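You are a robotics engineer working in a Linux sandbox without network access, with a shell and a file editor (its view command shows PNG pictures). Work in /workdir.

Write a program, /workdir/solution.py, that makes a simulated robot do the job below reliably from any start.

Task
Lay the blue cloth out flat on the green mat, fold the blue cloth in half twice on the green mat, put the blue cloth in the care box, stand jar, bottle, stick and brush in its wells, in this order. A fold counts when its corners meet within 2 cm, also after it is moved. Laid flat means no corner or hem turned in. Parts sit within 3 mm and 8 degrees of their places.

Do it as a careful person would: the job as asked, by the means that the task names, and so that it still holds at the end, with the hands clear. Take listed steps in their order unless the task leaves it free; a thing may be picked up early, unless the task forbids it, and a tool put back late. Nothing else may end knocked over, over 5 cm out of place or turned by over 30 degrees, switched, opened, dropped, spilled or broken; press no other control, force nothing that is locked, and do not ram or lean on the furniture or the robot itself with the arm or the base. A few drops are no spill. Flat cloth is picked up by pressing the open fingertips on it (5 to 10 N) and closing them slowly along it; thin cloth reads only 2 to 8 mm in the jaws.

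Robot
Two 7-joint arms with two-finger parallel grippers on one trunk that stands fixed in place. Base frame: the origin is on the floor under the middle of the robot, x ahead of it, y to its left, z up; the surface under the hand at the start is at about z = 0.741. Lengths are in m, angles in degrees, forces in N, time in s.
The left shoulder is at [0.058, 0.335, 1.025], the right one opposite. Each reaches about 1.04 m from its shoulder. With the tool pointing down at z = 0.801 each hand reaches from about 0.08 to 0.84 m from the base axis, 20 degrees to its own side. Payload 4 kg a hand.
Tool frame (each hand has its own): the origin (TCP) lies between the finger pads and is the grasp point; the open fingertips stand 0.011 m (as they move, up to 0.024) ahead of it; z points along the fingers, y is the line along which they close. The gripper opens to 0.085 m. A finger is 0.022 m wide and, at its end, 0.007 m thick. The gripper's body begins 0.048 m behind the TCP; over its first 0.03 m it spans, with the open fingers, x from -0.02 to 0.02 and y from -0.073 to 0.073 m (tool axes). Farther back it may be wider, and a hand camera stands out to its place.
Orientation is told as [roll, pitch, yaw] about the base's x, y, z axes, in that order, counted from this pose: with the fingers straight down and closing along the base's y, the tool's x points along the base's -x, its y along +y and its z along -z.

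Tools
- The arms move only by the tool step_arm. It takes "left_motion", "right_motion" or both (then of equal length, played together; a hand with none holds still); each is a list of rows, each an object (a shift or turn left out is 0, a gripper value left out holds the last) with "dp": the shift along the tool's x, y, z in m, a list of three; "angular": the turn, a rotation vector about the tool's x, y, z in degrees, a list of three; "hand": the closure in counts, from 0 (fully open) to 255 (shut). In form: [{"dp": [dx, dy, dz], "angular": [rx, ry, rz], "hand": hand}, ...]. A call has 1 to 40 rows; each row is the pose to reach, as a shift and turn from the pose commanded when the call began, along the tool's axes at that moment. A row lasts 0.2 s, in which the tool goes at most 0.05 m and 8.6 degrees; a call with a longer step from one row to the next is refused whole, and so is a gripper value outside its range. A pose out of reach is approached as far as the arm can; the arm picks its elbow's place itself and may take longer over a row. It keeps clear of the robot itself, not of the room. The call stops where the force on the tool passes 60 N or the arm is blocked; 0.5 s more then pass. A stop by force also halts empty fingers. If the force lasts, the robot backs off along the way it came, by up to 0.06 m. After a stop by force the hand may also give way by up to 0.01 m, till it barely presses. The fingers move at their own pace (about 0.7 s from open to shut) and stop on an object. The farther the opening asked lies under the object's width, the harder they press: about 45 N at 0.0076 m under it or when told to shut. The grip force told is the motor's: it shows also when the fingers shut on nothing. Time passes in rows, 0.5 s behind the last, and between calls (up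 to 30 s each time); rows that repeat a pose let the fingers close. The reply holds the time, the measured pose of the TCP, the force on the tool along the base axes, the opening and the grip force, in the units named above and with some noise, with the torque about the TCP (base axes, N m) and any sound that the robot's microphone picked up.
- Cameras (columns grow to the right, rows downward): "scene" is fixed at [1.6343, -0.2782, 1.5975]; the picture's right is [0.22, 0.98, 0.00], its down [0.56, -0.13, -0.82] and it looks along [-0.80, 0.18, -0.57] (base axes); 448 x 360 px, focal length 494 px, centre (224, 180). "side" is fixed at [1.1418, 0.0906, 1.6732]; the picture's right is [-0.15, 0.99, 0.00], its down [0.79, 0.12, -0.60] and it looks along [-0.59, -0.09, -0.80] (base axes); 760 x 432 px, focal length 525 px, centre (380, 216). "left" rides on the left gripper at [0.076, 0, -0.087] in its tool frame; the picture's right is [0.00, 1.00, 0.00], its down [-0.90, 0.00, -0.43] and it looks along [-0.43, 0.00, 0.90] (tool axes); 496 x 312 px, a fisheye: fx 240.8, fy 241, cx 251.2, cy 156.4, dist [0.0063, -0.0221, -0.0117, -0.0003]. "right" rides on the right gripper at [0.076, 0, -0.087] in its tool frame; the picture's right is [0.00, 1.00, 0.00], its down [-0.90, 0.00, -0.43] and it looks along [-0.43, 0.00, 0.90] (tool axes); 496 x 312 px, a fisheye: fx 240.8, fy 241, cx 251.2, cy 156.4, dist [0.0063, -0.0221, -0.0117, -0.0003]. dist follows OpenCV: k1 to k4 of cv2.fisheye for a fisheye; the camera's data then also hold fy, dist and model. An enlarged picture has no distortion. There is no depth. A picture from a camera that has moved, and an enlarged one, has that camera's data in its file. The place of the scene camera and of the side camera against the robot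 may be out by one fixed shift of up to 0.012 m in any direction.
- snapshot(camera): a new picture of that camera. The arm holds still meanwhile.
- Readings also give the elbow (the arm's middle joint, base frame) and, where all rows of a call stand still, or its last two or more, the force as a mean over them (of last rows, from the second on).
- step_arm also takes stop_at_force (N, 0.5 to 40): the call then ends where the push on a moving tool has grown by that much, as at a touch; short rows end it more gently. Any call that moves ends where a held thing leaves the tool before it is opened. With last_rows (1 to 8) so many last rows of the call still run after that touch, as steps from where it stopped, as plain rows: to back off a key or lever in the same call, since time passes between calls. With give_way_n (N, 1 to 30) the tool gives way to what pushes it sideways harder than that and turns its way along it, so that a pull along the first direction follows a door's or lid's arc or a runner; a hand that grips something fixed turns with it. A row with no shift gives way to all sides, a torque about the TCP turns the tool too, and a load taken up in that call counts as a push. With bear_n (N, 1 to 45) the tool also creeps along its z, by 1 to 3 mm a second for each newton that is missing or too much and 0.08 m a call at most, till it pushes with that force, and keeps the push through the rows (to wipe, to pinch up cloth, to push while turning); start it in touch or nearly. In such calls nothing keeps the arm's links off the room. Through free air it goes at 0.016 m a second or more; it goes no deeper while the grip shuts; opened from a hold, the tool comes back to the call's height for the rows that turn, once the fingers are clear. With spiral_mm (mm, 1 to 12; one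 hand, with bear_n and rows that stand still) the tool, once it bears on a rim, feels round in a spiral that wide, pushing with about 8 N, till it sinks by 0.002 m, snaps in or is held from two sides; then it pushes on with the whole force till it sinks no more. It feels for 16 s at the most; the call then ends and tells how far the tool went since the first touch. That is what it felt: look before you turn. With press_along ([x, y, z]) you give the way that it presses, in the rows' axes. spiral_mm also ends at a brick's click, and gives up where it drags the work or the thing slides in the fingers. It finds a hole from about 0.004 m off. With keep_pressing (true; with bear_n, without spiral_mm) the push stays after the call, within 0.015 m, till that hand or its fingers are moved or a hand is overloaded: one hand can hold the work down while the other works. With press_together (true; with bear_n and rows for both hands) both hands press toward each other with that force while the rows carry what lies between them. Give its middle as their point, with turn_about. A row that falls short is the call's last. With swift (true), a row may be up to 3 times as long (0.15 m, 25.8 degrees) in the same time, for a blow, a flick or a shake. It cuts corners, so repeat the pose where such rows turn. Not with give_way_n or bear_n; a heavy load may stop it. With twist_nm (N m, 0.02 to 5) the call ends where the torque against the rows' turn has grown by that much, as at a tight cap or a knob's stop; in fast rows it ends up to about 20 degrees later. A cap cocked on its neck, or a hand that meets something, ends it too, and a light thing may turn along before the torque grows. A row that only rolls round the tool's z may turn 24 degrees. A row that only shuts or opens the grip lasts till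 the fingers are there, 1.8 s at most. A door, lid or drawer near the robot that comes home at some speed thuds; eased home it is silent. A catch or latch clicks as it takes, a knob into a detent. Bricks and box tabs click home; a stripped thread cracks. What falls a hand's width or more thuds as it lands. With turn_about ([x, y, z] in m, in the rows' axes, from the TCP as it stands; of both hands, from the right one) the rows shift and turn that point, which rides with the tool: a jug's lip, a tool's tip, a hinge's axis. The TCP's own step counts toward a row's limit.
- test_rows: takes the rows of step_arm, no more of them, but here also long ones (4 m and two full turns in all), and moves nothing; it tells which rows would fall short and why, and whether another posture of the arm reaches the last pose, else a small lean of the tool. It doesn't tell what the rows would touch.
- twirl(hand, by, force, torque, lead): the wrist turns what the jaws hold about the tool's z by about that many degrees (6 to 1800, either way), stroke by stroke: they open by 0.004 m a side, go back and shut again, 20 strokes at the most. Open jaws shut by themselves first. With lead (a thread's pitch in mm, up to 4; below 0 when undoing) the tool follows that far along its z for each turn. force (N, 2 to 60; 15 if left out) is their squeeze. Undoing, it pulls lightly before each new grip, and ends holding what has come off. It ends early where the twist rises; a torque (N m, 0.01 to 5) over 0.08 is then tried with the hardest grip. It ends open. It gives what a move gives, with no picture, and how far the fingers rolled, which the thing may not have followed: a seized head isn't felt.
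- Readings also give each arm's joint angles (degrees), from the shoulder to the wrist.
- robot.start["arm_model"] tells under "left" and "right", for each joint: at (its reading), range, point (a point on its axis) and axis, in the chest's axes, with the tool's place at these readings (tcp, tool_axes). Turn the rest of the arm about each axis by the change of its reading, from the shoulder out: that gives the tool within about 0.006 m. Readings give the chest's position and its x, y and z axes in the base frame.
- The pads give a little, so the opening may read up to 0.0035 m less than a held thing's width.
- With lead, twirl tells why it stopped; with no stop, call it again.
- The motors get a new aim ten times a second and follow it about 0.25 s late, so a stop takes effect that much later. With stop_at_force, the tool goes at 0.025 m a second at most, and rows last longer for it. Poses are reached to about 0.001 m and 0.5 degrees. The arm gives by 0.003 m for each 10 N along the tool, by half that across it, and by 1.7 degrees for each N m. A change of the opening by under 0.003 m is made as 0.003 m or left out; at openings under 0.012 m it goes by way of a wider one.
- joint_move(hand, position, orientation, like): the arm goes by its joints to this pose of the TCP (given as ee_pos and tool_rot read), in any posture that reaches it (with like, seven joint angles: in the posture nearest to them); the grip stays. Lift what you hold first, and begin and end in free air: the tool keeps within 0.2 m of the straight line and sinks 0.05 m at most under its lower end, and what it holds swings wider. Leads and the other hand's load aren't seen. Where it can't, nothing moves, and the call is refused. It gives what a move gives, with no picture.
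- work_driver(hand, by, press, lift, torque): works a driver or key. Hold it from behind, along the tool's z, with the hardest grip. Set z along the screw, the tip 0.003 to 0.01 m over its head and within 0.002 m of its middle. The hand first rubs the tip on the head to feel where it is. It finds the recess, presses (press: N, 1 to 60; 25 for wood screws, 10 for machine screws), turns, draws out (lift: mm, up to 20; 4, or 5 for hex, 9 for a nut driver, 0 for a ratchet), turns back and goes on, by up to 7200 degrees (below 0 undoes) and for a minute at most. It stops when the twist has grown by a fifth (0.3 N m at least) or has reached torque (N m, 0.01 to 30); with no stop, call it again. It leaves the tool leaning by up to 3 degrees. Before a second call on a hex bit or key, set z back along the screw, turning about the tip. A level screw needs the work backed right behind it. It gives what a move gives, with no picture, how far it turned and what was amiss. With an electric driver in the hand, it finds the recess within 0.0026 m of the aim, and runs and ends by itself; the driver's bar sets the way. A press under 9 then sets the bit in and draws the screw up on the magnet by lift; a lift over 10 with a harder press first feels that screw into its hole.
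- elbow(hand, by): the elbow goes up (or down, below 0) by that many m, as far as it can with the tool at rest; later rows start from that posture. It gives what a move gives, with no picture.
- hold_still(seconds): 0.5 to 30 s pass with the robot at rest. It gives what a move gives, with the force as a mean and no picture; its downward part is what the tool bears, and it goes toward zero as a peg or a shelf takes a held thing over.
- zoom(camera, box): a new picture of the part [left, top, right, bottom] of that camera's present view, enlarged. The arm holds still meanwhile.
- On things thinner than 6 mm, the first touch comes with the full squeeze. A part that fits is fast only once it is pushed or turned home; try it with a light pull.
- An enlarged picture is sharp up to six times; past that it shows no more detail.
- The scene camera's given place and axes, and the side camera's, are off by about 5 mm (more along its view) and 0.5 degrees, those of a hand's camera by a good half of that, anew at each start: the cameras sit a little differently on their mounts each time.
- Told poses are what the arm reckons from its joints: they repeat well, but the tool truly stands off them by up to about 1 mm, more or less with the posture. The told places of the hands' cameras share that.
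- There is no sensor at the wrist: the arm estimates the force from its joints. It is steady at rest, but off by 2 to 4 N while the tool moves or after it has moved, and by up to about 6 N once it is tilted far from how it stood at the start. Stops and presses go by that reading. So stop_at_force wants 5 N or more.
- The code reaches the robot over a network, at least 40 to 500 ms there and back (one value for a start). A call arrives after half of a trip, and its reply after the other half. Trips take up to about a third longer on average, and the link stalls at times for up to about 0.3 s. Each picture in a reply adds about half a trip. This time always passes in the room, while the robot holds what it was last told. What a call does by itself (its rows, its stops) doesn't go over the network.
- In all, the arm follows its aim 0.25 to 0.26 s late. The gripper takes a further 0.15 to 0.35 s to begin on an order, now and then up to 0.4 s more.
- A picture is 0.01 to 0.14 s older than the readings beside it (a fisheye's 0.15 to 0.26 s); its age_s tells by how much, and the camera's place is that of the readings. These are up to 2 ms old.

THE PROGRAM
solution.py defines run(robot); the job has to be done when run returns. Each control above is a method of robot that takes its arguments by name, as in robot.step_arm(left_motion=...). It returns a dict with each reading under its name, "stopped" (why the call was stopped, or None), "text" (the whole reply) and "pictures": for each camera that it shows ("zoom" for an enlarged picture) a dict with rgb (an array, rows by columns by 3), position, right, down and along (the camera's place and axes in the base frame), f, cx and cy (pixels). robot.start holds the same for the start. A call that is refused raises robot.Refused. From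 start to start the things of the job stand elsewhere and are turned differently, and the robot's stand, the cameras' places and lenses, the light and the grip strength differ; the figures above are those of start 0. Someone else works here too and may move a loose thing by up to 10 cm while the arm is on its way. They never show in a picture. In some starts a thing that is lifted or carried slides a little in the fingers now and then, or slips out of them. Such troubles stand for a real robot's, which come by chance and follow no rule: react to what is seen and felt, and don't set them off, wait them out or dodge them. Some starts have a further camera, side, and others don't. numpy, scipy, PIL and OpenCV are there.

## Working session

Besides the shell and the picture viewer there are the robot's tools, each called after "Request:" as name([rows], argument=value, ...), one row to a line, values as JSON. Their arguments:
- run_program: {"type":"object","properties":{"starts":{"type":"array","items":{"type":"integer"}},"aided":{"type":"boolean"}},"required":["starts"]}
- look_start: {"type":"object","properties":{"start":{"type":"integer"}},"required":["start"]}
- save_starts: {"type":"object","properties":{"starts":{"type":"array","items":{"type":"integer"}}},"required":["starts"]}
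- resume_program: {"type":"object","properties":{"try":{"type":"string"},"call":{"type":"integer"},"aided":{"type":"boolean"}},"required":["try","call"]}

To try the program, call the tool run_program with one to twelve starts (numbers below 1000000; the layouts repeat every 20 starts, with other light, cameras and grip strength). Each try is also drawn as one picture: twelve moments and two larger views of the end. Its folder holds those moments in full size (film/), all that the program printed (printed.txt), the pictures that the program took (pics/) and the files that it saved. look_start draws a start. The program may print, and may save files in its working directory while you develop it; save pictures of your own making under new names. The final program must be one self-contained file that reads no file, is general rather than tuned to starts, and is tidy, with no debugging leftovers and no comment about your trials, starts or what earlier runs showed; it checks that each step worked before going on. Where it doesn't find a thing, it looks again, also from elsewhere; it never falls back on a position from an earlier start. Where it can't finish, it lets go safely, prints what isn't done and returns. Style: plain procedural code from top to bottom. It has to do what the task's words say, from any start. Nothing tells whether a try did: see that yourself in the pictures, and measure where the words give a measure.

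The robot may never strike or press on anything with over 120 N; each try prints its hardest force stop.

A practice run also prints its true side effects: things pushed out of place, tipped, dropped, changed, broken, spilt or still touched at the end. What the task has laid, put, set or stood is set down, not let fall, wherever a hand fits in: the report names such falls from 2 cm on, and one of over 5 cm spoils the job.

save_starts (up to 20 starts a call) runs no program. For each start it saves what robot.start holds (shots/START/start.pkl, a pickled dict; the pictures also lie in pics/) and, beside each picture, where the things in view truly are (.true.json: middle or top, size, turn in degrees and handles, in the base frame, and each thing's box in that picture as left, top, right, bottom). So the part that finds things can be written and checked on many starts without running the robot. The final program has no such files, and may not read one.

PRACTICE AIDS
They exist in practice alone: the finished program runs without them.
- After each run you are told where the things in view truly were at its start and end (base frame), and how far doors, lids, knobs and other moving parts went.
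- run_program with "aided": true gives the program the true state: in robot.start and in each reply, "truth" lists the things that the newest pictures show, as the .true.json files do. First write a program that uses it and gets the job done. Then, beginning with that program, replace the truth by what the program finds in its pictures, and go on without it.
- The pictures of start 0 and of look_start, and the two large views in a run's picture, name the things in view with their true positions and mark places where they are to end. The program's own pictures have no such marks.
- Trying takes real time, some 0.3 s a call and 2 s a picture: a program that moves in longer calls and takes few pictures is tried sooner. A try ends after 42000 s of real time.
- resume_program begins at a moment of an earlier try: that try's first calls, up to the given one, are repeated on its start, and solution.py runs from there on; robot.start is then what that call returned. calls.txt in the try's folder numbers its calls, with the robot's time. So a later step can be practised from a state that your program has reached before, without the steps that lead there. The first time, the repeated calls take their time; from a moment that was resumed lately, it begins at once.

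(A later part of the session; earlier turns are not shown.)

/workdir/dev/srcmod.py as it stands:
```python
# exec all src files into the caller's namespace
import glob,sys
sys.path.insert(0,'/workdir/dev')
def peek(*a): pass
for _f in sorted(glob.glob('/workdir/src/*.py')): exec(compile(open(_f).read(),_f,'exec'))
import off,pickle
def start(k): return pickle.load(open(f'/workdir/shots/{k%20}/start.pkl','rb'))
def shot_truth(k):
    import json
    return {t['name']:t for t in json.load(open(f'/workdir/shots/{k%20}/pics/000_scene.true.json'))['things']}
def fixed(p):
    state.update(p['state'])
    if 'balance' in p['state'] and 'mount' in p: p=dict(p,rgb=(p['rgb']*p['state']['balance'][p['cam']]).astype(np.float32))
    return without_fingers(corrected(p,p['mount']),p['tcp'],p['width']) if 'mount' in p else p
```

```bash
cd /workdir && cat src/b_survey.py src/c_outline.py; cat dev/wrap.py dev/saved.py; cat dev/mkres.py; cat tmp/w7.py
```

```text
# ---------------------------------------------------------------- the mat and the cameras' mounts

MAT_GREEN = np.array([86, 124, 99])         # the hand cameras' colours are scaled to show the mat so


def begin(robot):
    state.update(robot=robot, now=robot.start, table=0.741, chest=np.array(robot.start['chest position']),
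                 lens={hand: robot.start['pictures'][hand] for hand in HANDS},
                 mount={hand: np.zeros(6) for hand in HANDS}, balance={hand: 1 for hand in HANDS},
                 mat=np.zeros(2), things={}, done=[])


def find_mat(pics):
    """Middle, turn and half side of the mat, from whatever the pictures show of it."""
    places = grid([0.6, 0], 0.7, 0.004)
    mask = largest(np.any([green(plan(pic, places)) for pic in pics], axis=0))
    if mask.sum() * 0.004 ** 2 < 0.08:
        return None
    middle, sides, turn = cv2.minAreaRect(places[mask].astype(np.float32))
    return np.array([*middle, (turn + 45) % 90 - 45, np.mean(sides) / 2])


def mat_edges(pic, mat, margin):
    """Rays to the points where the picture shows the mat's green next to bare wood, and the side of each."""
    rays, sides = [], []
    offsets = np.linspace(-margin, margin, 49)
    for side in (-1, 0, 1):
        out = unit(mat[2] + 90 * side)
        line = mat[:2] + out * mat[3] + np.outer(np.linspace(-0.93, 0.93, 60) * mat[3], square_to(out))
        strips = plan(pic, line[:, None] + offsets[:, None] * out)
        inner, outer = strips[:, :8].mean(1), strips[:, -8:].mean(1)
        step_colour = inner - outer
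        share = np.einsum('ijk,ik->ij', strips - outer[:, None], step_colour) / (norm(step_colour) ** 2 + 1)[:, None]
        good = green(inner) & (outer[:, 0] > 1.1 * outer[:, 1]) & (outer[:, 1] > outer[:, 2]) & (outer[:, 0] > 50)
        good &= np.abs(np.diff(ndimage.uniform_filter1d(share, 5, axis=1), axis=1)).sum(1) < 1.6
        edge = line + np.outer((np.clip(share, 0, 1).mean(1) * 2 - 1) * margin, out)
        rays += [above(p) - pic['position'] for p in edge[good]]
        sides += [side] * int(good.sum())
    return np.reshape(rays, (-1, 3)), np.array(sides, int)


def fit_mounts(views, mat):
    """Find the mat and the errors of the hand cameras' mounts that make all views of its edges agree."""
    spread = np.r_[[0.003] * 3, [0.006] * 3]
    x = np.r_[mat, state['table'], np.zeros(12)]
    for margin in (0.02, 0.01):
        seen = []
        for hand, pic in views:
            error = x[5:11] if hand == LEFT else x[11:]
            rays, sides = mat_edges(corrected(pic, error), x[:4], margin)
            seen.append((hand, pic, Rotation.from_rotvec(-pic['axes'] @ error[3:]).apply(rays), sides))

        def misfit(x):
            parts = [(x[5:] / np.tile(spread, 2)), [(x[4] - state['table']) / 0.002]]
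            for hand, pic, rays, sides in seen:
                error = x[5:11] if hand == LEFT else x[11:]
                eye = pic['position'] + pic['axes'] @ error[:3]
                rays = Rotation.from_rotvec(pic['axes'] @ error[3:]).apply(rays)
                points = eye[:2] + rays[:, :2] * ((x[4] - eye[2]) / rays[:, 2:])
                off = np.sum((points - x[:2]) * unit(x[2] + 90 * sides).T, 1) - x[3]
                parts.append(0.6 * np.arcsinh(off / (0.0004 + 0.002 * norm(rays))))
            return np.concatenate(parts)

        if sum(len(sides) for *_, sides in seen) < 150:
            return None
        x = least_squares(misfit, x, x_scale=np.r_[0.003, 0.003, 0.3, 0.003, 0.003, spread, spread]).x
    return x


def survey_mat():
    """Find the mat, then look at it from three sides with each hand to learn how their cameras sit."""
    pics = list(state['now']['pictures'].values())
    mat = find_mat([state['now']['pictures']['scene']])
    if mat is None:
        travel({hand: rest_pose(hand) for hand in HANDS}, settle=1)
        mat = find_mat(pics + [snapshot(camera) for camera in ('scene', *HANDS)])
    if mat is None:
        raise Trouble('the mat was not found')
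    state['mat'], views = mat[:2], []
    for heading, ahead, aside, height in ((-90, -0.06, 0.17, 0.28), (0, -0.17, 0.2, 0.13), (90, -0.04, 0.17, 0.3)):
        travel({hand: reaching(hand, above(mat[:2] + [ahead, aside * SIGN[hand]], height), heading * SIGN[hand])
                for hand in HANDS}, settle=2, height=0.13)
        views += [(hand, snapshot(hand)) for hand in HANDS]
    mat = find_mat([pic for _, pic in views])
    fit = None if mat is None else fit_mounts(views, mat)
    if fit is None:
        raise Trouble("the mat's edges were not seen")
    state.update({'mat': fit[:2], 'mat size': fit[3], 'table': fit[4], 'mount': {LEFT: fit[5:11], RIGHT: fit[11:]}})

    for hand in HANDS:
        seen = np.vstack([pic['rgb'][green(pic['rgb'])] for camera, pic in views if camera == hand])
        state['balance'][hand] = MAT_GREEN / np.median(seen, axis=0)

# ---------------------------------------------------------------- seeing the cloth

PITCH = 0.0015          # of the cloth's plan views
SPACING = 0.004         # of the points on its outline
HEM = 0.31              # rough length of a hem


def cloth_in(pic, centre, half=0.36):
    """The cloth's middle, area and outline (counterclockwise) in a picture, and whether all of it shows."""
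    places = grid(centre, half, PITCH)
    view = plan(pic, places)
    mask = largest(blue(view))
    if mask.sum() * PITCH ** 2 < 0.004:
        return None
    border = max(cv2.findContours(mask.astype(np.uint8), cv2.RETR_EXTERNAL, cv2.CHAIN_APPROX_NONE)[0], key=len)[:, 0]
    line = ndimage.gaussian_filter1d(places[border[:, 1], border[:, 0]], 1.2, axis=0, mode='wrap')
    if np.sum(line[:, 0] * np.roll(line[:, 1], -1) - line[:, 1] * np.roll(line[:, 0], -1)) < 0:
        line = line[::-1]
    line = np.vstack([line, line[:1]])
    run = np.r_[0, np.cumsum(norm(np.diff(line, axis=0)))]
    marks = np.linspace(0, run[-1], int(run[-1] / SPACING), endpoint=False)
    seen = ndimage.binary_erosion(view.sum(-1) > 0, iterations=4)
    return {'middle': places[mask].mean(0), 'area': mask.sum() * PITCH ** 2, 'whole': not (mask & ~seen).any(),
            'outline': np.stack([np.interp(marks, run, line[:, k]) for k in (0, 1)], 1), 'pic': pic,
            'depth': ndimage.distance_transform_edt(mask) * PITCH, 'origin': places[0, 0]}


def inside(cloth, points):
    """How far these points lie inside the cloth's outline."""
    cells = (np.asarray(points) - cloth['origin']) / PITCH
    return ndimage.map_coordinates(cloth['depth'], np.moveaxis(cells, -1, 0), order=1)


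def turning(outline, reach):
    """The angle by which the outline turns left at each point, judged from so many points on either side."""
    return wrap(angle((np.roll(outline, -reach, 0) - outline).T) - angle((outline - np.roll(outline, reach, 0)).T))


def sharpest(turn, least):
    """The points at which an outline turns most, and by at least so much."""
    return np.nonzero((turn > least) & (turn == ndimage.maximum_filter1d(turn, 11, mode='wrap')))[0]


def hems(cloth):
    """Stretches of the outline that may be a hem between two corners, the likeliest first."""
    outline = cloth['outline']
    count = len(outline)
    turn = turning(outline, 5)
    inward = unit(angle((np.roll(outline, -5, 0) - np.roll(outline, 5, 0)).T) + 90).T
    thin = inside(cloth, outline + 0.05 * inward) < 0.03
    notches = sharpest(-turn, 15)
    corners = {i: min(turn[i], 85, 190 - turn[i]) / 85 for i in sharpest(turn, 35)}
    starts = {**{(i + 4) % count: 0.4 for i in notches}, **corners}
    ends = {**{(i - 4) % count: 0.4 for i in notches}, **corners}
    found = []
    for i, first in starts.items():
        for j, last in ends.items():
            between = np.arange(i, i + (j - i) % count + 1) % count
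            length = len(between) * SPACING
            if 0.12 < length < 0.46 and norm(outline[i] - outline[j]) > 0.1:
                bends = turn[between[7:-7]]
                flaws = max(bends.max() - 30, 0) / 130 + max(-bends.min() - 12, 0) / 45 + 2 * thin[between[7:-7]].mean()
                misfit = max((HEM - 0.02 - length) / 0.12, (length - HEM - 0.02) / 0.05, 0)
                found.append((first + last - flaws - misfit + 3 * min(length - HEM, 0), outline[between]))
    return sorted(found, key=lambda hem: -hem[0])


def quadrangle(cloth):
    """Corners (counterclockwise) of the four straight lines that fit the outline."""
    outline = cloth['outline']
    middle, sides, turn = cv2.minAreaRect(outline.astype(np.float32))
    lines = []
    for k in range(4):
        out = unit(turn + 90 * k)
        u, v = (outline - middle) @ square_to(out), (outline - middle) @ out
        part = np.abs(u) / sides[1 - k % 2] < 0.87 * v / sides[k % 2]
        weights = np.ones(part.sum())
        for _ in range(6):
            fit = np.polyfit(u[part], v[part], 1, w=weights)
            weights = 1 / np.hypot(v[part] - np.polyval(fit, u[part]), 0.002)
        normal = out - fit[0] * square_to(out)
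        lines.append([*normal, fit[1] + normal @ middle])
    lines = np.array(lines)
    return np.array([np.linalg.solve(lines[[k - 1, k], :2], lines[[k - 1, k], 2]) for k in range(4)])


def missing(cloth):
    """How far the cloth stays from each corner of its quadrangle."""
    return norm(quadrangle(cloth)[:, None] - cloth['outline']).min(1)


def threads(cloth):
    """Lines across the cloth along its weave: how much shorter each is than on a flat square, and its two ends."""
    corners, share = quadrangle(cloth), np.linspace(0, 1, 9)[:, None, None]
    ends = np.vstack([corners[[0, 3]] * (1 - share) + corners[[1, 2]] * share,
                      corners[[0, 1]] * (1 - share) + corners[[3, 2]] * share])
    ends = cloth['outline'][np.argmin(norm(ends[:, :, None] - cloth['outline']), -1)]
    lengths = norm(ends[:, 0] - ends[:, 1])
    return np.clip(np.percentile(lengths, 80), HEM, 1.05 * HEM) - lengths, ends


def lies_flat(cloth, tolerance):
    """Whether the cloth lies on the mat as a full square, with no corner or hem turned in."""
    return (cloth['area'] > 0.98 * HEM ** 2 and threads(cloth)[0].max() < tolerance and missing(cloth).max() < 0.011
            and np.abs(cloth['outline'] - state['mat']).max() < state['mat size'])


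def damage(cloth, hem):
    """How far the corners at this hem's ends are out of true, once the cloth lies nearly open."""
    if cloth['area'] < 0.8 * HEM ** 2:
        return 0
    corners = quadrangle(cloth)
    faults = missing(cloth) + 0.001 * np.abs(turning(corners, 1) - 90)
    return sum(faults[np.argmin(norm(corners - end))] for end in hem[[0, -1]])


def look_at_cloth(hand=None, radius=0.25):
    """Look down on the cloth, from wherever it takes to see all of it. With a hand given, the other stays put."""
    best = None
    for attempt in range(4):
        centre = state['cloth']
        eye = hand or (LEFT if centre[1] > 0.08 else RIGHT)
        view = look_pose(eye, above(centre), min(radius * 1.9 + 0.03 * attempt, 0.52))
        goals = {eye: view} if hand else {**{other: rest_pose(other) for other in HANDS}, eye: view}
        travel(goals, grip={other: FULL for other in goals}, settle=1)
        cloth = cloth_in(close_up(eye, above(centre), radius * (1 + 0.15 * attempt)), centre)
        if cloth and cloth['whole'] and norm(cloth['outline'] - centre).max() < 1.25 * radius * (1 + 0.15 * attempt):
            state['cloth'] = cloth['middle']
            return cloth
        best = cloth or best
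        cloth = cloth_in(snapshot(eye), centre, 0.6) or cloth_in(snapshot('scene'), state['mat'], 0.6)
        if cloth:
            state['cloth'] = cloth['middle']
    if best is None:
        raise Trouble('the cloth was not found')
    return best


def find_cloth():
    """Take down roughly where the cloth lies, looking round the table if the fixed camera does not show it."""
    cloth = cloth_in(snapshot('scene'), state['mat'], 0.6)
    for attempt in range(12):
        if cloth:
            state['cloth'] = cloth['middle']
            return
        cloth = cloth_in(*look_round(state['mat'], attempt))
    raise Trouble('the cloth was not found')


def pleat_on(cloth, tip, out):
    """How far behind this point of a hem the picture shows the inner edge of a pleat."""
    depths = np.arange(0.008, 0.13, 0.001)
    strip = tip - depths[:, None, None] * out + np.linspace(-0.02, 0.02, 21)[:, None] * square_to(out)
    shade = np.where(inside(cloth, strip) > 0.004, np.log(plan(cloth['pic'], strip).sum(-1) + 10), np.nan)
    steps = np.nan_to_num(np.diff(shade, axis=0)).mean(1)
    edges = np.abs(ndimage.gaussian_filter1d(steps, 2))
    return depths[np.nonzero(edges >= 0.6 * edges.max())[0][-1]]

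# ---- practice only
import pickle, sys
LOG=[]; DEV={}
def peek(what,*a):
    if isinstance(what,dict):
        extra={k:v for k,v in what.items() if 'reach' in k or 'sound' in k}
        if (what['stopped'] or extra) and 'as much as was asked' not in str(what['stopped']): print('  !',what['time'],DEV['who'],str(what['stopped'])[:70],str(list(extra.values()))[:130] if extra else '')
    elif what=='say': open('notes.txt','a').write(' '.join(str(np.round(x,4).tolist() if isinstance(x,(np.ndarray,float)) else x) for x in (state['now']['time'],*a))+'\n')
    elif what=='cloth':
        C=quadrangle(a[0]); mm=lambda v:np.round(v*1000).astype(int).tolist(); peek('say','cloth',cloth_truth(),'sides',mm(norm(np.roll(C,-1,0)-C)),'gaps',mm(missing(a[0])),'slack',mm(threads(a[0])[0].max()))
    elif what=='tag': DEV['tag']=a[0]
    elif what=='heel': DEV['tag']=what; close_up(RIGHT,a[0],a[1])
    elif what=='data': LOG.append((a[0],a[1],DEV.get('truth'))); pickle.dump(LOG,open('log.pkl','wb'))
    else:
        P=np.array(a[0],float); rad=a[1] if len(a)>1 else 0.2; cam=a[2] if len(a)>2 else 'scene'
        pic=DEV['pics'].get(cam)
        if not DEV.get('truth'): return
        if cam=='scene' and project(pic,P)[1]>350 and 'side' in DEV['pics']: cam='side'; pic=DEV['pics'][cam]
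        if pic is None: return
        DEV['tag']=what
        if cam in HANDS: call('zoom',camera=cam,box=[180,130,320,270]); return
        uv=project(pic,P); r=pic['f']*rad/np.linalg.norm(P-pic['position']); H,Wd=pic['rgb'].shape[:2]
        try: call('zoom',camera=cam,box=[int(max(0,uv[0]-r)),int(max(0,uv[1]-r)),int(min(Wd,uv[0]+r)),int(min(H,uv[1]+r))])
        except Exception as e: pass
def truth(name): return next((t for t in DEV.get('truth') or [] if t['name']==name),None)
def cloth_truth():
    c=truth('blue cloth')
    if c is None: return None
    C=np.array(c['own_corners']); return (c['lies_open'],np.round(np.linalg.norm(C[:,None]-C[None],axis=2)[np.triu_indices(4,1)]*1000).astype(int).tolist())
class Logged:
    def __init__(s,r):
        s.r=r; s.start=r.start; s.Refused=r.Refused; DEV['truth']=r.start.get('truth'); DEV['pics']=dict(r.start.get('pictures',{})); DEV['n']=0
    def __getattr__(s,name):
        def f(**kw):
            fr=sys._getframe(1); names=[]
            while fr and len(names)<8: names.append(fr.f_code.co_name); fr=fr.f_back
            names=[n for n in names if not n.startswith('<') and n not in('call','step','move','go','travel','snapshot','close_up','peek')]
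            DEV['who']='/'.join(names[:2][::-1]); r=getattr(s.r,name)(**kw); DEV['n']+=1
            if 'truth' in r: DEV['truth']=r['truth']
            if 'right_elbow' in r:
                open('steps.txt','a').write(f"{DEV['n']} {r['time']} {name} {DEV['who']} L{r['left_ee_pos']} {r['left_grip_width']} R{r['right_ee_pos']} {r['right_grip_width']} e{r['right_elbow'][1]} j{[round(x) for x in r['left_joint angles'][:3]+r['right_joint angles'][:3]]} {str(r['stopped'])[:50]} {(truth('blue cloth') or {}).get('own_corners')}\n")
                if state['mat'].any(): DEV['wall']=min(DEV.get('wall',(9,)),(round(float(r['right_elbow'][1]-state['mat'][1]+0.56),3),r['time']))
            if name in('zoom','snapshot'):
                cam=kw['camera']; p=dict(r['pictures']['zoom' if name=='zoom' else cam]); p['rgb']=cv2.imencode('.png',p['rgb'])[1]; p['cam']=cam; p['n']=DEV['n']; p['time']=state['now']['time']
                if cam in HANDS: p['tcp'],p['axes']=tool(cam); p['mount']=state['mount'][cam]; p['width']=reading(cam,'grip_width')
                p['state']=pickle.loads(pickle.dumps({k:v for k,v in state.items() if k not in('robot','now','lens')}))
                LOG.append((DEV.pop('tag',DEV['who']),p,DEV['truth'])); pickle.dump(LOG,open('log.pkl','wb'))
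            return r
        return f
KEYS=[[0.61, 0.0, 0.78, 0.292], [0.61, 0.05, 0.753, 0.34], [0.56, -0.1, 0.689, 0.198], [0.56, -0.05, 0.662, 0.196], [0.61, -0.1, 0.75, 0.194], [0.51, -0.1, 0.675, 0.167], [0.56, -0.1, 0.674, 0.183], [0.61, -0.05, 0.707, 0.236], [0.51, -0.15, 0.659, 0.123], [0.61, -0.15, 0.734, 0.141], [0.71, -0.1, 0.833, 0.165], [0.56, -0.05, 0.699, 0.183], [0.61, 0.0, 0.713, 0.323], [0.61, 0.0, 0.749, 0.252], [0.66, -0.1, 0.784, 0.129], [0.51, 0.0, 0.669, 0.289], [0.51, -0.05, 0.63, 0.254], [0.51, 0.0, 0.613, 0.265], [0.56, -0.1, 0.674, 0.253], [0.66, 0.0, 0.799, 0.238]]
def which():
    T={t['name']:t for t in state['robot'].start['truth']}
    return int(np.argmin(np.linalg.norm(np.array(KEYS)-(T['green mat']['top'][:2]+T['blue cloth']['centre'][:2]),axis=1)))
NAMES={'jar':'polish jar','bottle':'dip bottle','stick':'rouge stick','brush':'dusting brush'}
def off_truth(name,q):
    t=truth(NAMES[name]); return None if t is None else (np.round((np.array(t['centre'][:2])-q[:2])*1000).astype(int).tolist(),t['foot_top_z'][0],t['tilt'])
def well_error(name):
    t=truth('care box')
    return None if t is None else np.round((state['wells'][name]-t['top'][:2]-[-0.14,dict(jar=.07,bottle=.0116,stick=-.0382,brush=-.0828)[name]])*1000,1).tolist()
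def hang_truth(hold):
    if truth('blue cloth') is None: return None
    C=np.array(truth('blue cloth')['own_corners'])-pose(RIGHT)[:3]; u=unit(hold['line'])
    return [[int(1000*v) for v in (c[:2]@u,c[2],c[:2]@square_to(u))] for c in C[[1,0,3,2]]]
SAVED={290.4: {'table': 0.737679, 'chest': [-0.0, 0.0, 1.0247], 'mount': {'left': [0.003868, -0.000465, -0.006984, 0.005925, 0.002004, -0.005019], 'right': [0.000109, 3.3e-05, 0.001308, 0.006257, -0.000933, -0.008978]}, 'balance': {'left': [1.116883, 1.107143, 1.11236], 'right': [1.02381, 1.033333, 1.042105]}, 'mat': [0.710793, -0.100268], 'mat size': 0.209565, 'wells': {'jar': [0.576446, -0.374281], 'bottle': [0.576775, -0.432797], 'stick': [0.576993, -0.482492], 'brush': [0.577214, -0.527283]}, 'cloth': [0.665793, -0.060268]}, 261.8: {'table': 0.738664, 'chest': [0.0001, 0.0001, 1.0248], 'mount': {'left': [-0.001782, -0.001384, 0.002077, 0.001626, -0.003133, -0.001257], 'right': [4.6e-05, 0.000768, -0.005471, 0.003307, -0.003774, -0.003113]}, 'balance': {'left': [1.0, 1.042017, 1.042105], 'right': [1.482759, 1.47619, 1.477612]}, 'mat': [0.560437, -0.05035], 'mat size': 0.209703, 'wells': {'jar': [0.426289, -0.323683], 'bottle': [0.426344, -0.382637], 'stick': [0.42636, -0.432687], 'brush': [0.426373, -0.477675]}, 'cloth': [0.6, -0.01035]}}
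def resume(robot):
    robot=Logged(robot); s=SAVED[min(SAVED,key=lambda t:abs(t-robot.start['time']))]
    arr=lambda v:{k:arr(x) for k,x in v.items()} if isinstance(v,dict) else np.array(v) if isinstance(v,list) else v
    state.update(arr(s),robot=robot,now=robot.start,things={},done=[])
    DEV['pics']={c:robot.r.snapshot(camera=c)['pictures'][c] for c in ('scene',*HANDS)}
    state['lens']={h:DEV['pics'][h] for h in HANDS}; DEV['n']=3
def guarded(f,*a):
    try: return f(*a)
    except Exception as e:
        import traceback; print(f.__name__,state['now']['time'],traceback.format_exc()[-350:] if not isinstance(e,Trouble) else e); return None
def corners_mm():
    return np.round(np.array(truth('blue cloth')['own_corners'])*1000).astype(int).tolist()
# python3 dev/mkres.py RUN:START:CALL ... -> dev/saved.py with resume(robot)
import sys; sys.path.insert(0,'/workdir/dev')
from off import *
S={}
def plain(v): return {k:plain(x) for k,x in v.items()} if isinstance(v,dict) else np.round(v,6).tolist() if isinstance(v,(np.ndarray,np.floating)) else v
for a in sys.argv[1:]:
    r,s,c=a.split(':')[:3]; d=f'/workdir/runs/{int(r):03d}_start{s}'
    p=[p for tag,p,t in load(d) if isinstance(p,dict) and p.get('n',1e9)<=int(a.split(':')[-1])][-1]
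    t=[float(l.split()[1]) for l in open(d+'/calls.txt') if l.split()[0]==c][0]
    S[t]=plain({k:v for k,v in p['state'].items() if k in('table','chest','mount','balance','mat','mat size','cloth','wells')})
open('/workdir/dev/saved.py','w').write(f'''SAVED={S}
def resume(robot):
    robot=Logged(robot); s=SAVED[min(SAVED,key=lambda t:abs(t-robot.start['time']))]
    arr=lambda v:{{k:arr(x) for k,x in v.items()}} if isinstance(v,dict) else np.array(v) if isinstance(v,list) else v
    state.update(arr(s),robot=robot,now=robot.start,things={{}},done=[])
    DEV['pics']={{c:robot.r.snapshot(camera=c)['pictures'][c] for c in ('scene',*HANDS)}}
    state['lens']={{h:DEV['pics'][h] for h in HANDS}}; DEV['n']=3
def guarded(f,*a):
    try: return f(*a)
    except Exception as e:
        import traceback; print(f.__name__,state['now']['time'],traceback.format_exc()[-350:] if not isinstance(e,Trouble) else e); return None
def corners_mm():
    return np.round(np.array(truth('blue cloth')['own_corners'])*1000).astype(int).tolist()
''')
# corner offsets (relative to corner 3) step by step, in the quarter's own frame: RUN START T0 T1
import sys,re,ast,numpy as np
n,s,t0,t1=sys.argv[1:5]; a=np.radians(float(sys.argv[5]) if len(sys.argv)>5 else -45); R=np.array([[np.cos(a),np.sin(a)],[-np.sin(a),np.cos(a)]]); C0=None
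for l in open(f'/workdir/runs/{int(n):03d}_start{s}/steps.txt'):
    w=l.split(); m=re.search(r'(\[\[.*\]\])\s*$',l)
    if float(t0)<=float(w[1])<=float(t1) and m and w[2]=='step_arm':
        C=np.array(ast.literal_eval(m.group(1)))[:,:2]*1000; C0=C if C0 is None else C0
        r=re.search(r'R\[(.*?)\] (\S+)',l); print(w[0],w[1],w[3][-22:],'z',r.group(1).split()[-1],r.group(2),np.round((C-C0)@R.T).astype(int).tolist())
```

```bash
cd /workdir && for s in 44 58 47 57 53; do echo == $s; grep -n "nip" runs/043_start$s/notes.txt | tail -1; t=$(grep "nip" runs/043_start$s/notes.txt | tail -1 | cut -d' ' -f1); python3 tmp/w7.py 43 $s $(python3 -c "print($t-12,$t+16)"); done
```

```text
== 44
29:266.0 nip 0.0017
131 255.9 oth_away/look_at_cloth z 0.9225 0.0851 [[0, 0], [0, 0], [0, 0], [0, 0]]
134 259.6 nip/land z 0.8089 0.0403 [[0, 0], [0, 0], [0, 0], [0, 0]]
135 261.3 nip/land z 0.7674 0.0403 [[-1, 1], [0, 0], [0, 0], [-1, 1]]
136 262.8 press/bear z 0.7665 0.0409 [[-1, 1], [0, 0], [0, 0], [-1, 1]]
137 266.0 knead/bear z 0.7661 0.0017 [[0, 10], [4, -15], [1, 6], [-1, 9]]
138 271.3 _cloth_away/stow_cloth z 0.8417 0.0017 [[61, -110], [92, -150], [67, -120], [62, -116]]
145 280.1 _cloth_away/stow_cloth z 0.7751 0.0017 [[175, -227], [213, -268], [181, -235], [177, -231]]
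== 58
31:256.7 nip 0.004
141 246.2 fold_twice/slip_off z 0.8598 0.0224 [[0, 0], [0, 0], [0, 0], [0, 0]]
142 249.2 oth_away/look_at_cloth z 0.9218 0.0851 [[0, 0], [0, 0], [0, 0], [0, 0]]
145 252.0 nip/land z 0.8063 0.04 [[0, 0], [0, 0], [0, 0], [0, 0]]
146 253.2 nip/land z 0.7669 0.04 [[0, 0], [0, 0], [0, 0], [0, 0]]
147 254.5 press/bear z 0.7666 0.0403 [[0, 0], [0, 0], [0, 0], [0, 0]]
148 256.7 knead/bear z 0.7708 0.004 [[-1, 2], [3, -10], [0, 1], [0, 1]]
149 261.6 _cloth_away/stow_cloth z 0.8404 0.0029 [[59, -149], [86, -172], [62, -153], [62, -151]]
156 267.9 _cloth_away/stow_cloth z 0.7768 0.0032 [[175, -262], [204, -284], [178, -264], [177, -264]]
158 270.6 _cloth_away/stow_cloth z 0.7731 0.0243 [[174, -262], [204, -281], [179, -264], [178, -263]]
159 272.3 stow_cloth/lift z 0.8538 0.0243 [[175, -261], [204, -281], [179, -264], [178, -263]]
== 47
41:319.3 nip 0.0035
159 307.9 fold_twice/slip_off z 0.8608 0.0216 [[0, 0], [0, 0], [0, 0], [0, 0]]
160 310.9 oth_away/look_at_cloth z 0.9225 0.0851 [[0, 0], [0, 0], [0, 0], [0, 0]]
163 314.1 nip/land z 0.8067 0.04 [[0, 0], [0, 0], [0, 0], [0, 0]]
164 315.4 nip/land z 0.767 0.04 [[0, 0], [0, 0], [0, 0], [0, 0]]
165 316.7 press/bear z 0.7668 0.0408 [[0, 0], [0, 0], [0, 0], [0, 0]]
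166 319.3 knead/bear z 0.7683 0.0035 [[-1, 4], [-4, -4], [0, 3], [0, 4]]
167 324.6 _cloth_away/stow_cloth z 0.8401 0.0024 [[100, -117], [109, -134], [109, -115], [106, -116]]
174 332.1 _cloth_away/stow_cloth z 0.7784 0.0024 [[208, -235], [218, -253], [218, -230], [216, -232]]
== 57
29:238.8 nip 0.003
130 231.0 oth_away/look_at_cloth z 0.9247 0.0847 [[0, 0], [0, 0], [0, 0], [0, 0]]
133 233.6 nip/land z 0.8098 0.0395 [[0, 0], [0, 0], [0, 0], [0, 0]]
134 234.8 nip/land z 0.7707 0.0395 [[0, 0], [0, 0], [0, 0], [0, 0]]
135 236.0 press/bear z 0.7671 0.0403 [[0, 0], [0, 0], [0, 0], [0, 0]]
136 238.8 knead/bear z 0.7695 0.003 [[-1, 1], [-3, -8], [0, 1], [0, 1]]
137 243.2 _cloth_away/stow_cloth z 0.8427 0.0027 [[23, -131], [37, -144], [30, -127], [27, -130]]
144 248.9 _cloth_away/stow_cloth z 0.778 0.0027 [[139, -244], [151, -255], [145, -240], [144, -244]]
146 251.0 _cloth_away/stow_cloth z 0.7771 0.0243 [[139, -244], [151, -254], [145, -240], [142, -244]]
147 252.5 stow_cloth/lift z 0.8578 0.0243 [[139, -244], [151, -254], [145, -240], [142, -244]]
148 254.1 oth_away/look_at_cloth z 0.9436 0.0851 [[139, -244], [151, -254], [145, -240], [142, -244]]
== 53
50:384.0 nip 0.0051
191 372.4 fold_twice/slip_off z 0.8619 0.0224 [[0, 0], [0, 0], [0, 0], [0, 0]]
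192 375.4 oth_away/look_at_cloth z 0.923 0.0851 [[0, 0], [0, 0], [0, 0], [0, 0]]
195 378.6 nip/land z 0.8096 0.04 [[0, 0], [0, 0], [0, 0], [0, 0]]
196 380.2 nip/land z 0.768 0.04 [[0, 0], [0, 0], [0, 0], [0, 0]]
197 381.5 press/bear z 0.7667 0.0406 [[0, 0], [0, 0], [0, 0], [0, 0]]
198 384.0 knead/bear z 0.7696 0.0051 [[0, 7], [1, 8], [0, 6], [1, 6]]
199 389.0 _cloth_away/stow_cloth z 0.8414 0.0019 [[47, -86], [58, -91], [58, -91], [55, -92]]
206 396.5 _cloth_away/stow_cloth z 0.7794 0.0019 [[163, -206], [173, -211], [173, -209], [171, -211]]
208 399.8 _cloth_away/stow_cloth z 0.7756 0.024 [[163, -206], [173, -209], [173, -209], [171, -211]]
```

```bash
cd /workdir && cat dev/plans.py; cat tmp/w1.py; python3 tmp/w1.py 43; python3 dev/plans.py 43 44,58,47,57,53,51 look_at_cloth 0.13 6 2>&1 | tail -5
```

```text
# python3 dev/plans.py RUN [starts] [regex] [half] [cols]: plan views of logged looks with true corners
import sys,re; sys.path.insert(0,'/workdir/dev')
from srcmod import *
n=int(sys.argv[1]); st=sys.argv[2].split(',') if len(sys.argv)>2 and sys.argv[2]!='all' else None; pat=sys.argv[3] if len(sys.argv)>3 else 'look_at_cloth'
half=float(sys.argv[4]) if len(sys.argv)>4 else 0.25; cols=int(sys.argv[5]) if len(sys.argv)>5 else 8; W=min(1900//cols,400); ims=[]; lab=[]
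for d in off.runs(n):
    s=d.split('start')[-1]
    if st and s not in st: continue
    for i,(tag,p,T) in enumerate(off.load(d)):
        if not(re.search(pat,tag) and isinstance(p,dict) and 'rgb' in p) or 'model' in p and p['model']=='fisheye' or p['cam'] not in HANDS: continue
        state['table']=p['state']['table']; p=corrected(p,p['mount']); c=np.array(T['blue cloth']['centre'][:2]) if 'blue cloth' in T else p['state']['cloth']
        im=plan(p,grid(c,half,2*half/W)).astype(np.uint8).copy()
        for k,P in enumerate(T.get('blue cloth',{}).get('own_corners',[])):
            u=(int((P[1]-c[1]+half)/(2*half/W)),int((P[0]-c[0]+half)/(2*half/W))); cv2.circle(im,u,2,(255,0,0) if P[2]<0.7455 else (255,255,0),-1)
        ims.append(im); lab.append(f"{s} #{i} t{p['time']:.0f}")
off.grid(ims,cols,labels=lab)
import sys,re,ast,glob,numpy as np
n=int(sys.argv[1])
for d in sorted(glob.glob(f'/workdir/runs/{n:03d}_start*')):
    s=d.split('start')[-1]; notes=[l.split() for l in open(d+'/notes.txt') if 'FOLDS' in l]
    rows=[]
    for l in open(d+'/steps.txt'):
        m=re.search(r'(\[\[.*\]\])\s*$',l)
        if m: rows.append((float(l.split()[1]),l.split()[3],np.array(ast.literal_eval(m.group(1)))))
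    for f in notes:
        t=float(f[0]); C=[r for r in rows if r[0]<=t+0.01][-1][2]*1000; k=int(f[2])
        if k==0:
            o=np.argsort(C[:,1]); out=[]
            for pair in (o[2:],o[:2]):
                top,bot=pair[np.argsort(-C[pair,2])]; out.append((f'{top}on{bot}',np.round(C[top]-C[bot]).astype(int).tolist()))
            print(s,t,'fold1 L,R top-bottom',out)
        else:
            a=np.radians(-45 if k==1 else 0); R=np.array([[np.cos(a),np.sin(a)],[-np.sin(a),np.cos(a)]])
            P=(C[:,:2]-C[:,:2].mean(0))@R.T; print(s,t,'fold2' if k==1 else 'stow ',[(i,*np.round(P[i]).astype(int).tolist(),int(C[i,2]-741)) for i in np.argsort(C[:,2]).tolist()])
44 199.1 fold1 L,R top-bottom [('1on0', [-2, -12, 1]), ('2on3', [2, -6, 1])]
44 255.9 fold2 [(3, 4, -2, 1), (2, -1, 1, 1), (1, -13, 4, 3), (0, 10, -3, 3)]
44 286.8 stow  [(2, 0, 8, 6), (3, 1, 8, 7), (1, -7, -26, 9), (0, 6, 8, 14)]
46 194.6 fold1 L,R top-bottom [('0on1', [-27, 26, 3]), ('3on2', [3, 21, 1])]
46 389.0 fold1 L,R top-bottom [('0on1', [2, 9, 2]), ('3on2', [2, 6, 1])]
46 445.5 fold2 [(3, -1, -5, 1), (2, 1, 3, 2), (1, -2, 1, 3), (0, 2, 1, 5)]
46 472.2 stow  [(3, -2, -3, 6), (2, 2, 2, 7), (1, -2, 0, 8), (0, 2, 2, 10)]
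47 255.4 fold1 L,R top-bottom [('1on0', [-3, -11, 1]), ('2on3', [-3, -6, 0])]
47 310.9 fold2 [(3, 1, 1, 2), (2, 2, -4, 2), (0, 4, 4, 3), (1, -8, -1, 4)]
47 339.1 stow  [(2, 6, -2, 6), (3, 5, 3, 8), (1, -14, -7, 9), (0, 3, 7, 9)]
49 173.0 fold1 L,R top-bottom [('0on1', [-13, 20, 3]), ('2on3', [-5, -15, 0])]
49 478.6 fold1 L,R top-bottom [('1on0', [-1, -12, 0]), ('3on2', [3, 9, 1])]
49 527.1 fold2 [(3, -22, 4, 1), (1, 6, -3, 2), (2, 12, 2, 2), (0, 4, -2, 3)]
49 550.9 stow  [(3, -20, 1, 6), (2, 11, 6, 6), (1, 2, 4, 7), (0, 6, -10, 7)]
51 221.6 fold1 L,R top-bottom [('1on0', [2, -6, 0]), ('2on3', [1, -1, 1])]
51 282.0 fold2 [(2, -5, -1, 1), (3, -1, 0, 3), (1, 0, -1, 6), (0, 6, 3, 6)]
51 309.9 stow  [(2, -2, -2, 6), (3, -2, 0, 7), (1, -2, 0, 10), (0, 6, 2, 10)]
53 318.6 fold1 L,R top-bottom [('1on0', [-3, -6, 1]), ('2on3', [1, -7, 1])]
53 375.4 fold2 [(2, -1, -2, 1), (3, -3, 2, 2), (0, 8, 5, 3), (1, -4, -5, 4)]
53 403.3 stow  [(3, -2, 1, 6), (2, 0, -3, 6), (0, 6, 4, 7), (1, -4, -3, 8)]
55 207.4 fold1 L,R top-bottom [('1on0', [-3, -7, 0]), ('2on3', [0, -3, 1])]
55 273.4 fold2 [(2, -4, -3, 1), (3, 0, 2, 2), (1, -2, -4, 5), (0, 6, 4, 5)]
55 304.4 stow  [(2, -2, -1, 6), (3, 0, 3, 7), (0, 4, 4, 9), (1, -3, -7, 10)]
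56 217.6 fold1 L,R top-bottom [('1on0', [-5, -5, 2]), ('2on3', [0, -4, 1])]
56 271.2 fold2 [(0, 6, 4, 1), (2, -1, -5, 1), (3, 0, 2, 2), (1, -6, -1, 6)]
56 297.6 stow  [(0, 6, 2, 6), (2, 2, -2, 6), (3, 0, 1, 6), (1, -8, -2, 11)]
57 168.7 fold1 L,R top-bottom [('1on0', [-2, -8, 0]), ('2on3', [0, -5, 1])]
57 231.0 fold2 [(2, 2, -3, 1), (3, 0, 2, 2), (1, -4, -3, 5), (0, 2, 4, 5)]
57 254.1 stow  [(2, 3, 0, 6), (3, 1, 4, 7), (1, -7, -10, 9), (0, 2, 6, 11)]
58 195.8 fold1 L,R top-bottom [('1on0', [0, -6, 1]), ('2on3', [3, -5, 3])]
58 249.2 fold2 [(3, 2, -1, 1), (2, 0, -1, 1), (1, -8, 1, 7), (0, 6, 1, 11)]
58 274.0 stow  [(3, 0, 4, 6), (2, -2, 6, 6), (1, -2, -18, 11), (0, 4, 8, 17)]
59 309.0 fold1 L,R top-bottom [('1on0', [2, -5, 0]), ('2on3', [-2, -4, 0])]
59 362.2 fold2 [(2, 0, -3, 1), (3, 0, 3, 2), (0, 1, 2, 4), (1, -2, -2, 5)]
59 390.4 stow  [(2, 0, -2, 6), (3, 2, 2, 7), (0, 0, 2, 8), (1, -2, -2, 9)]
```

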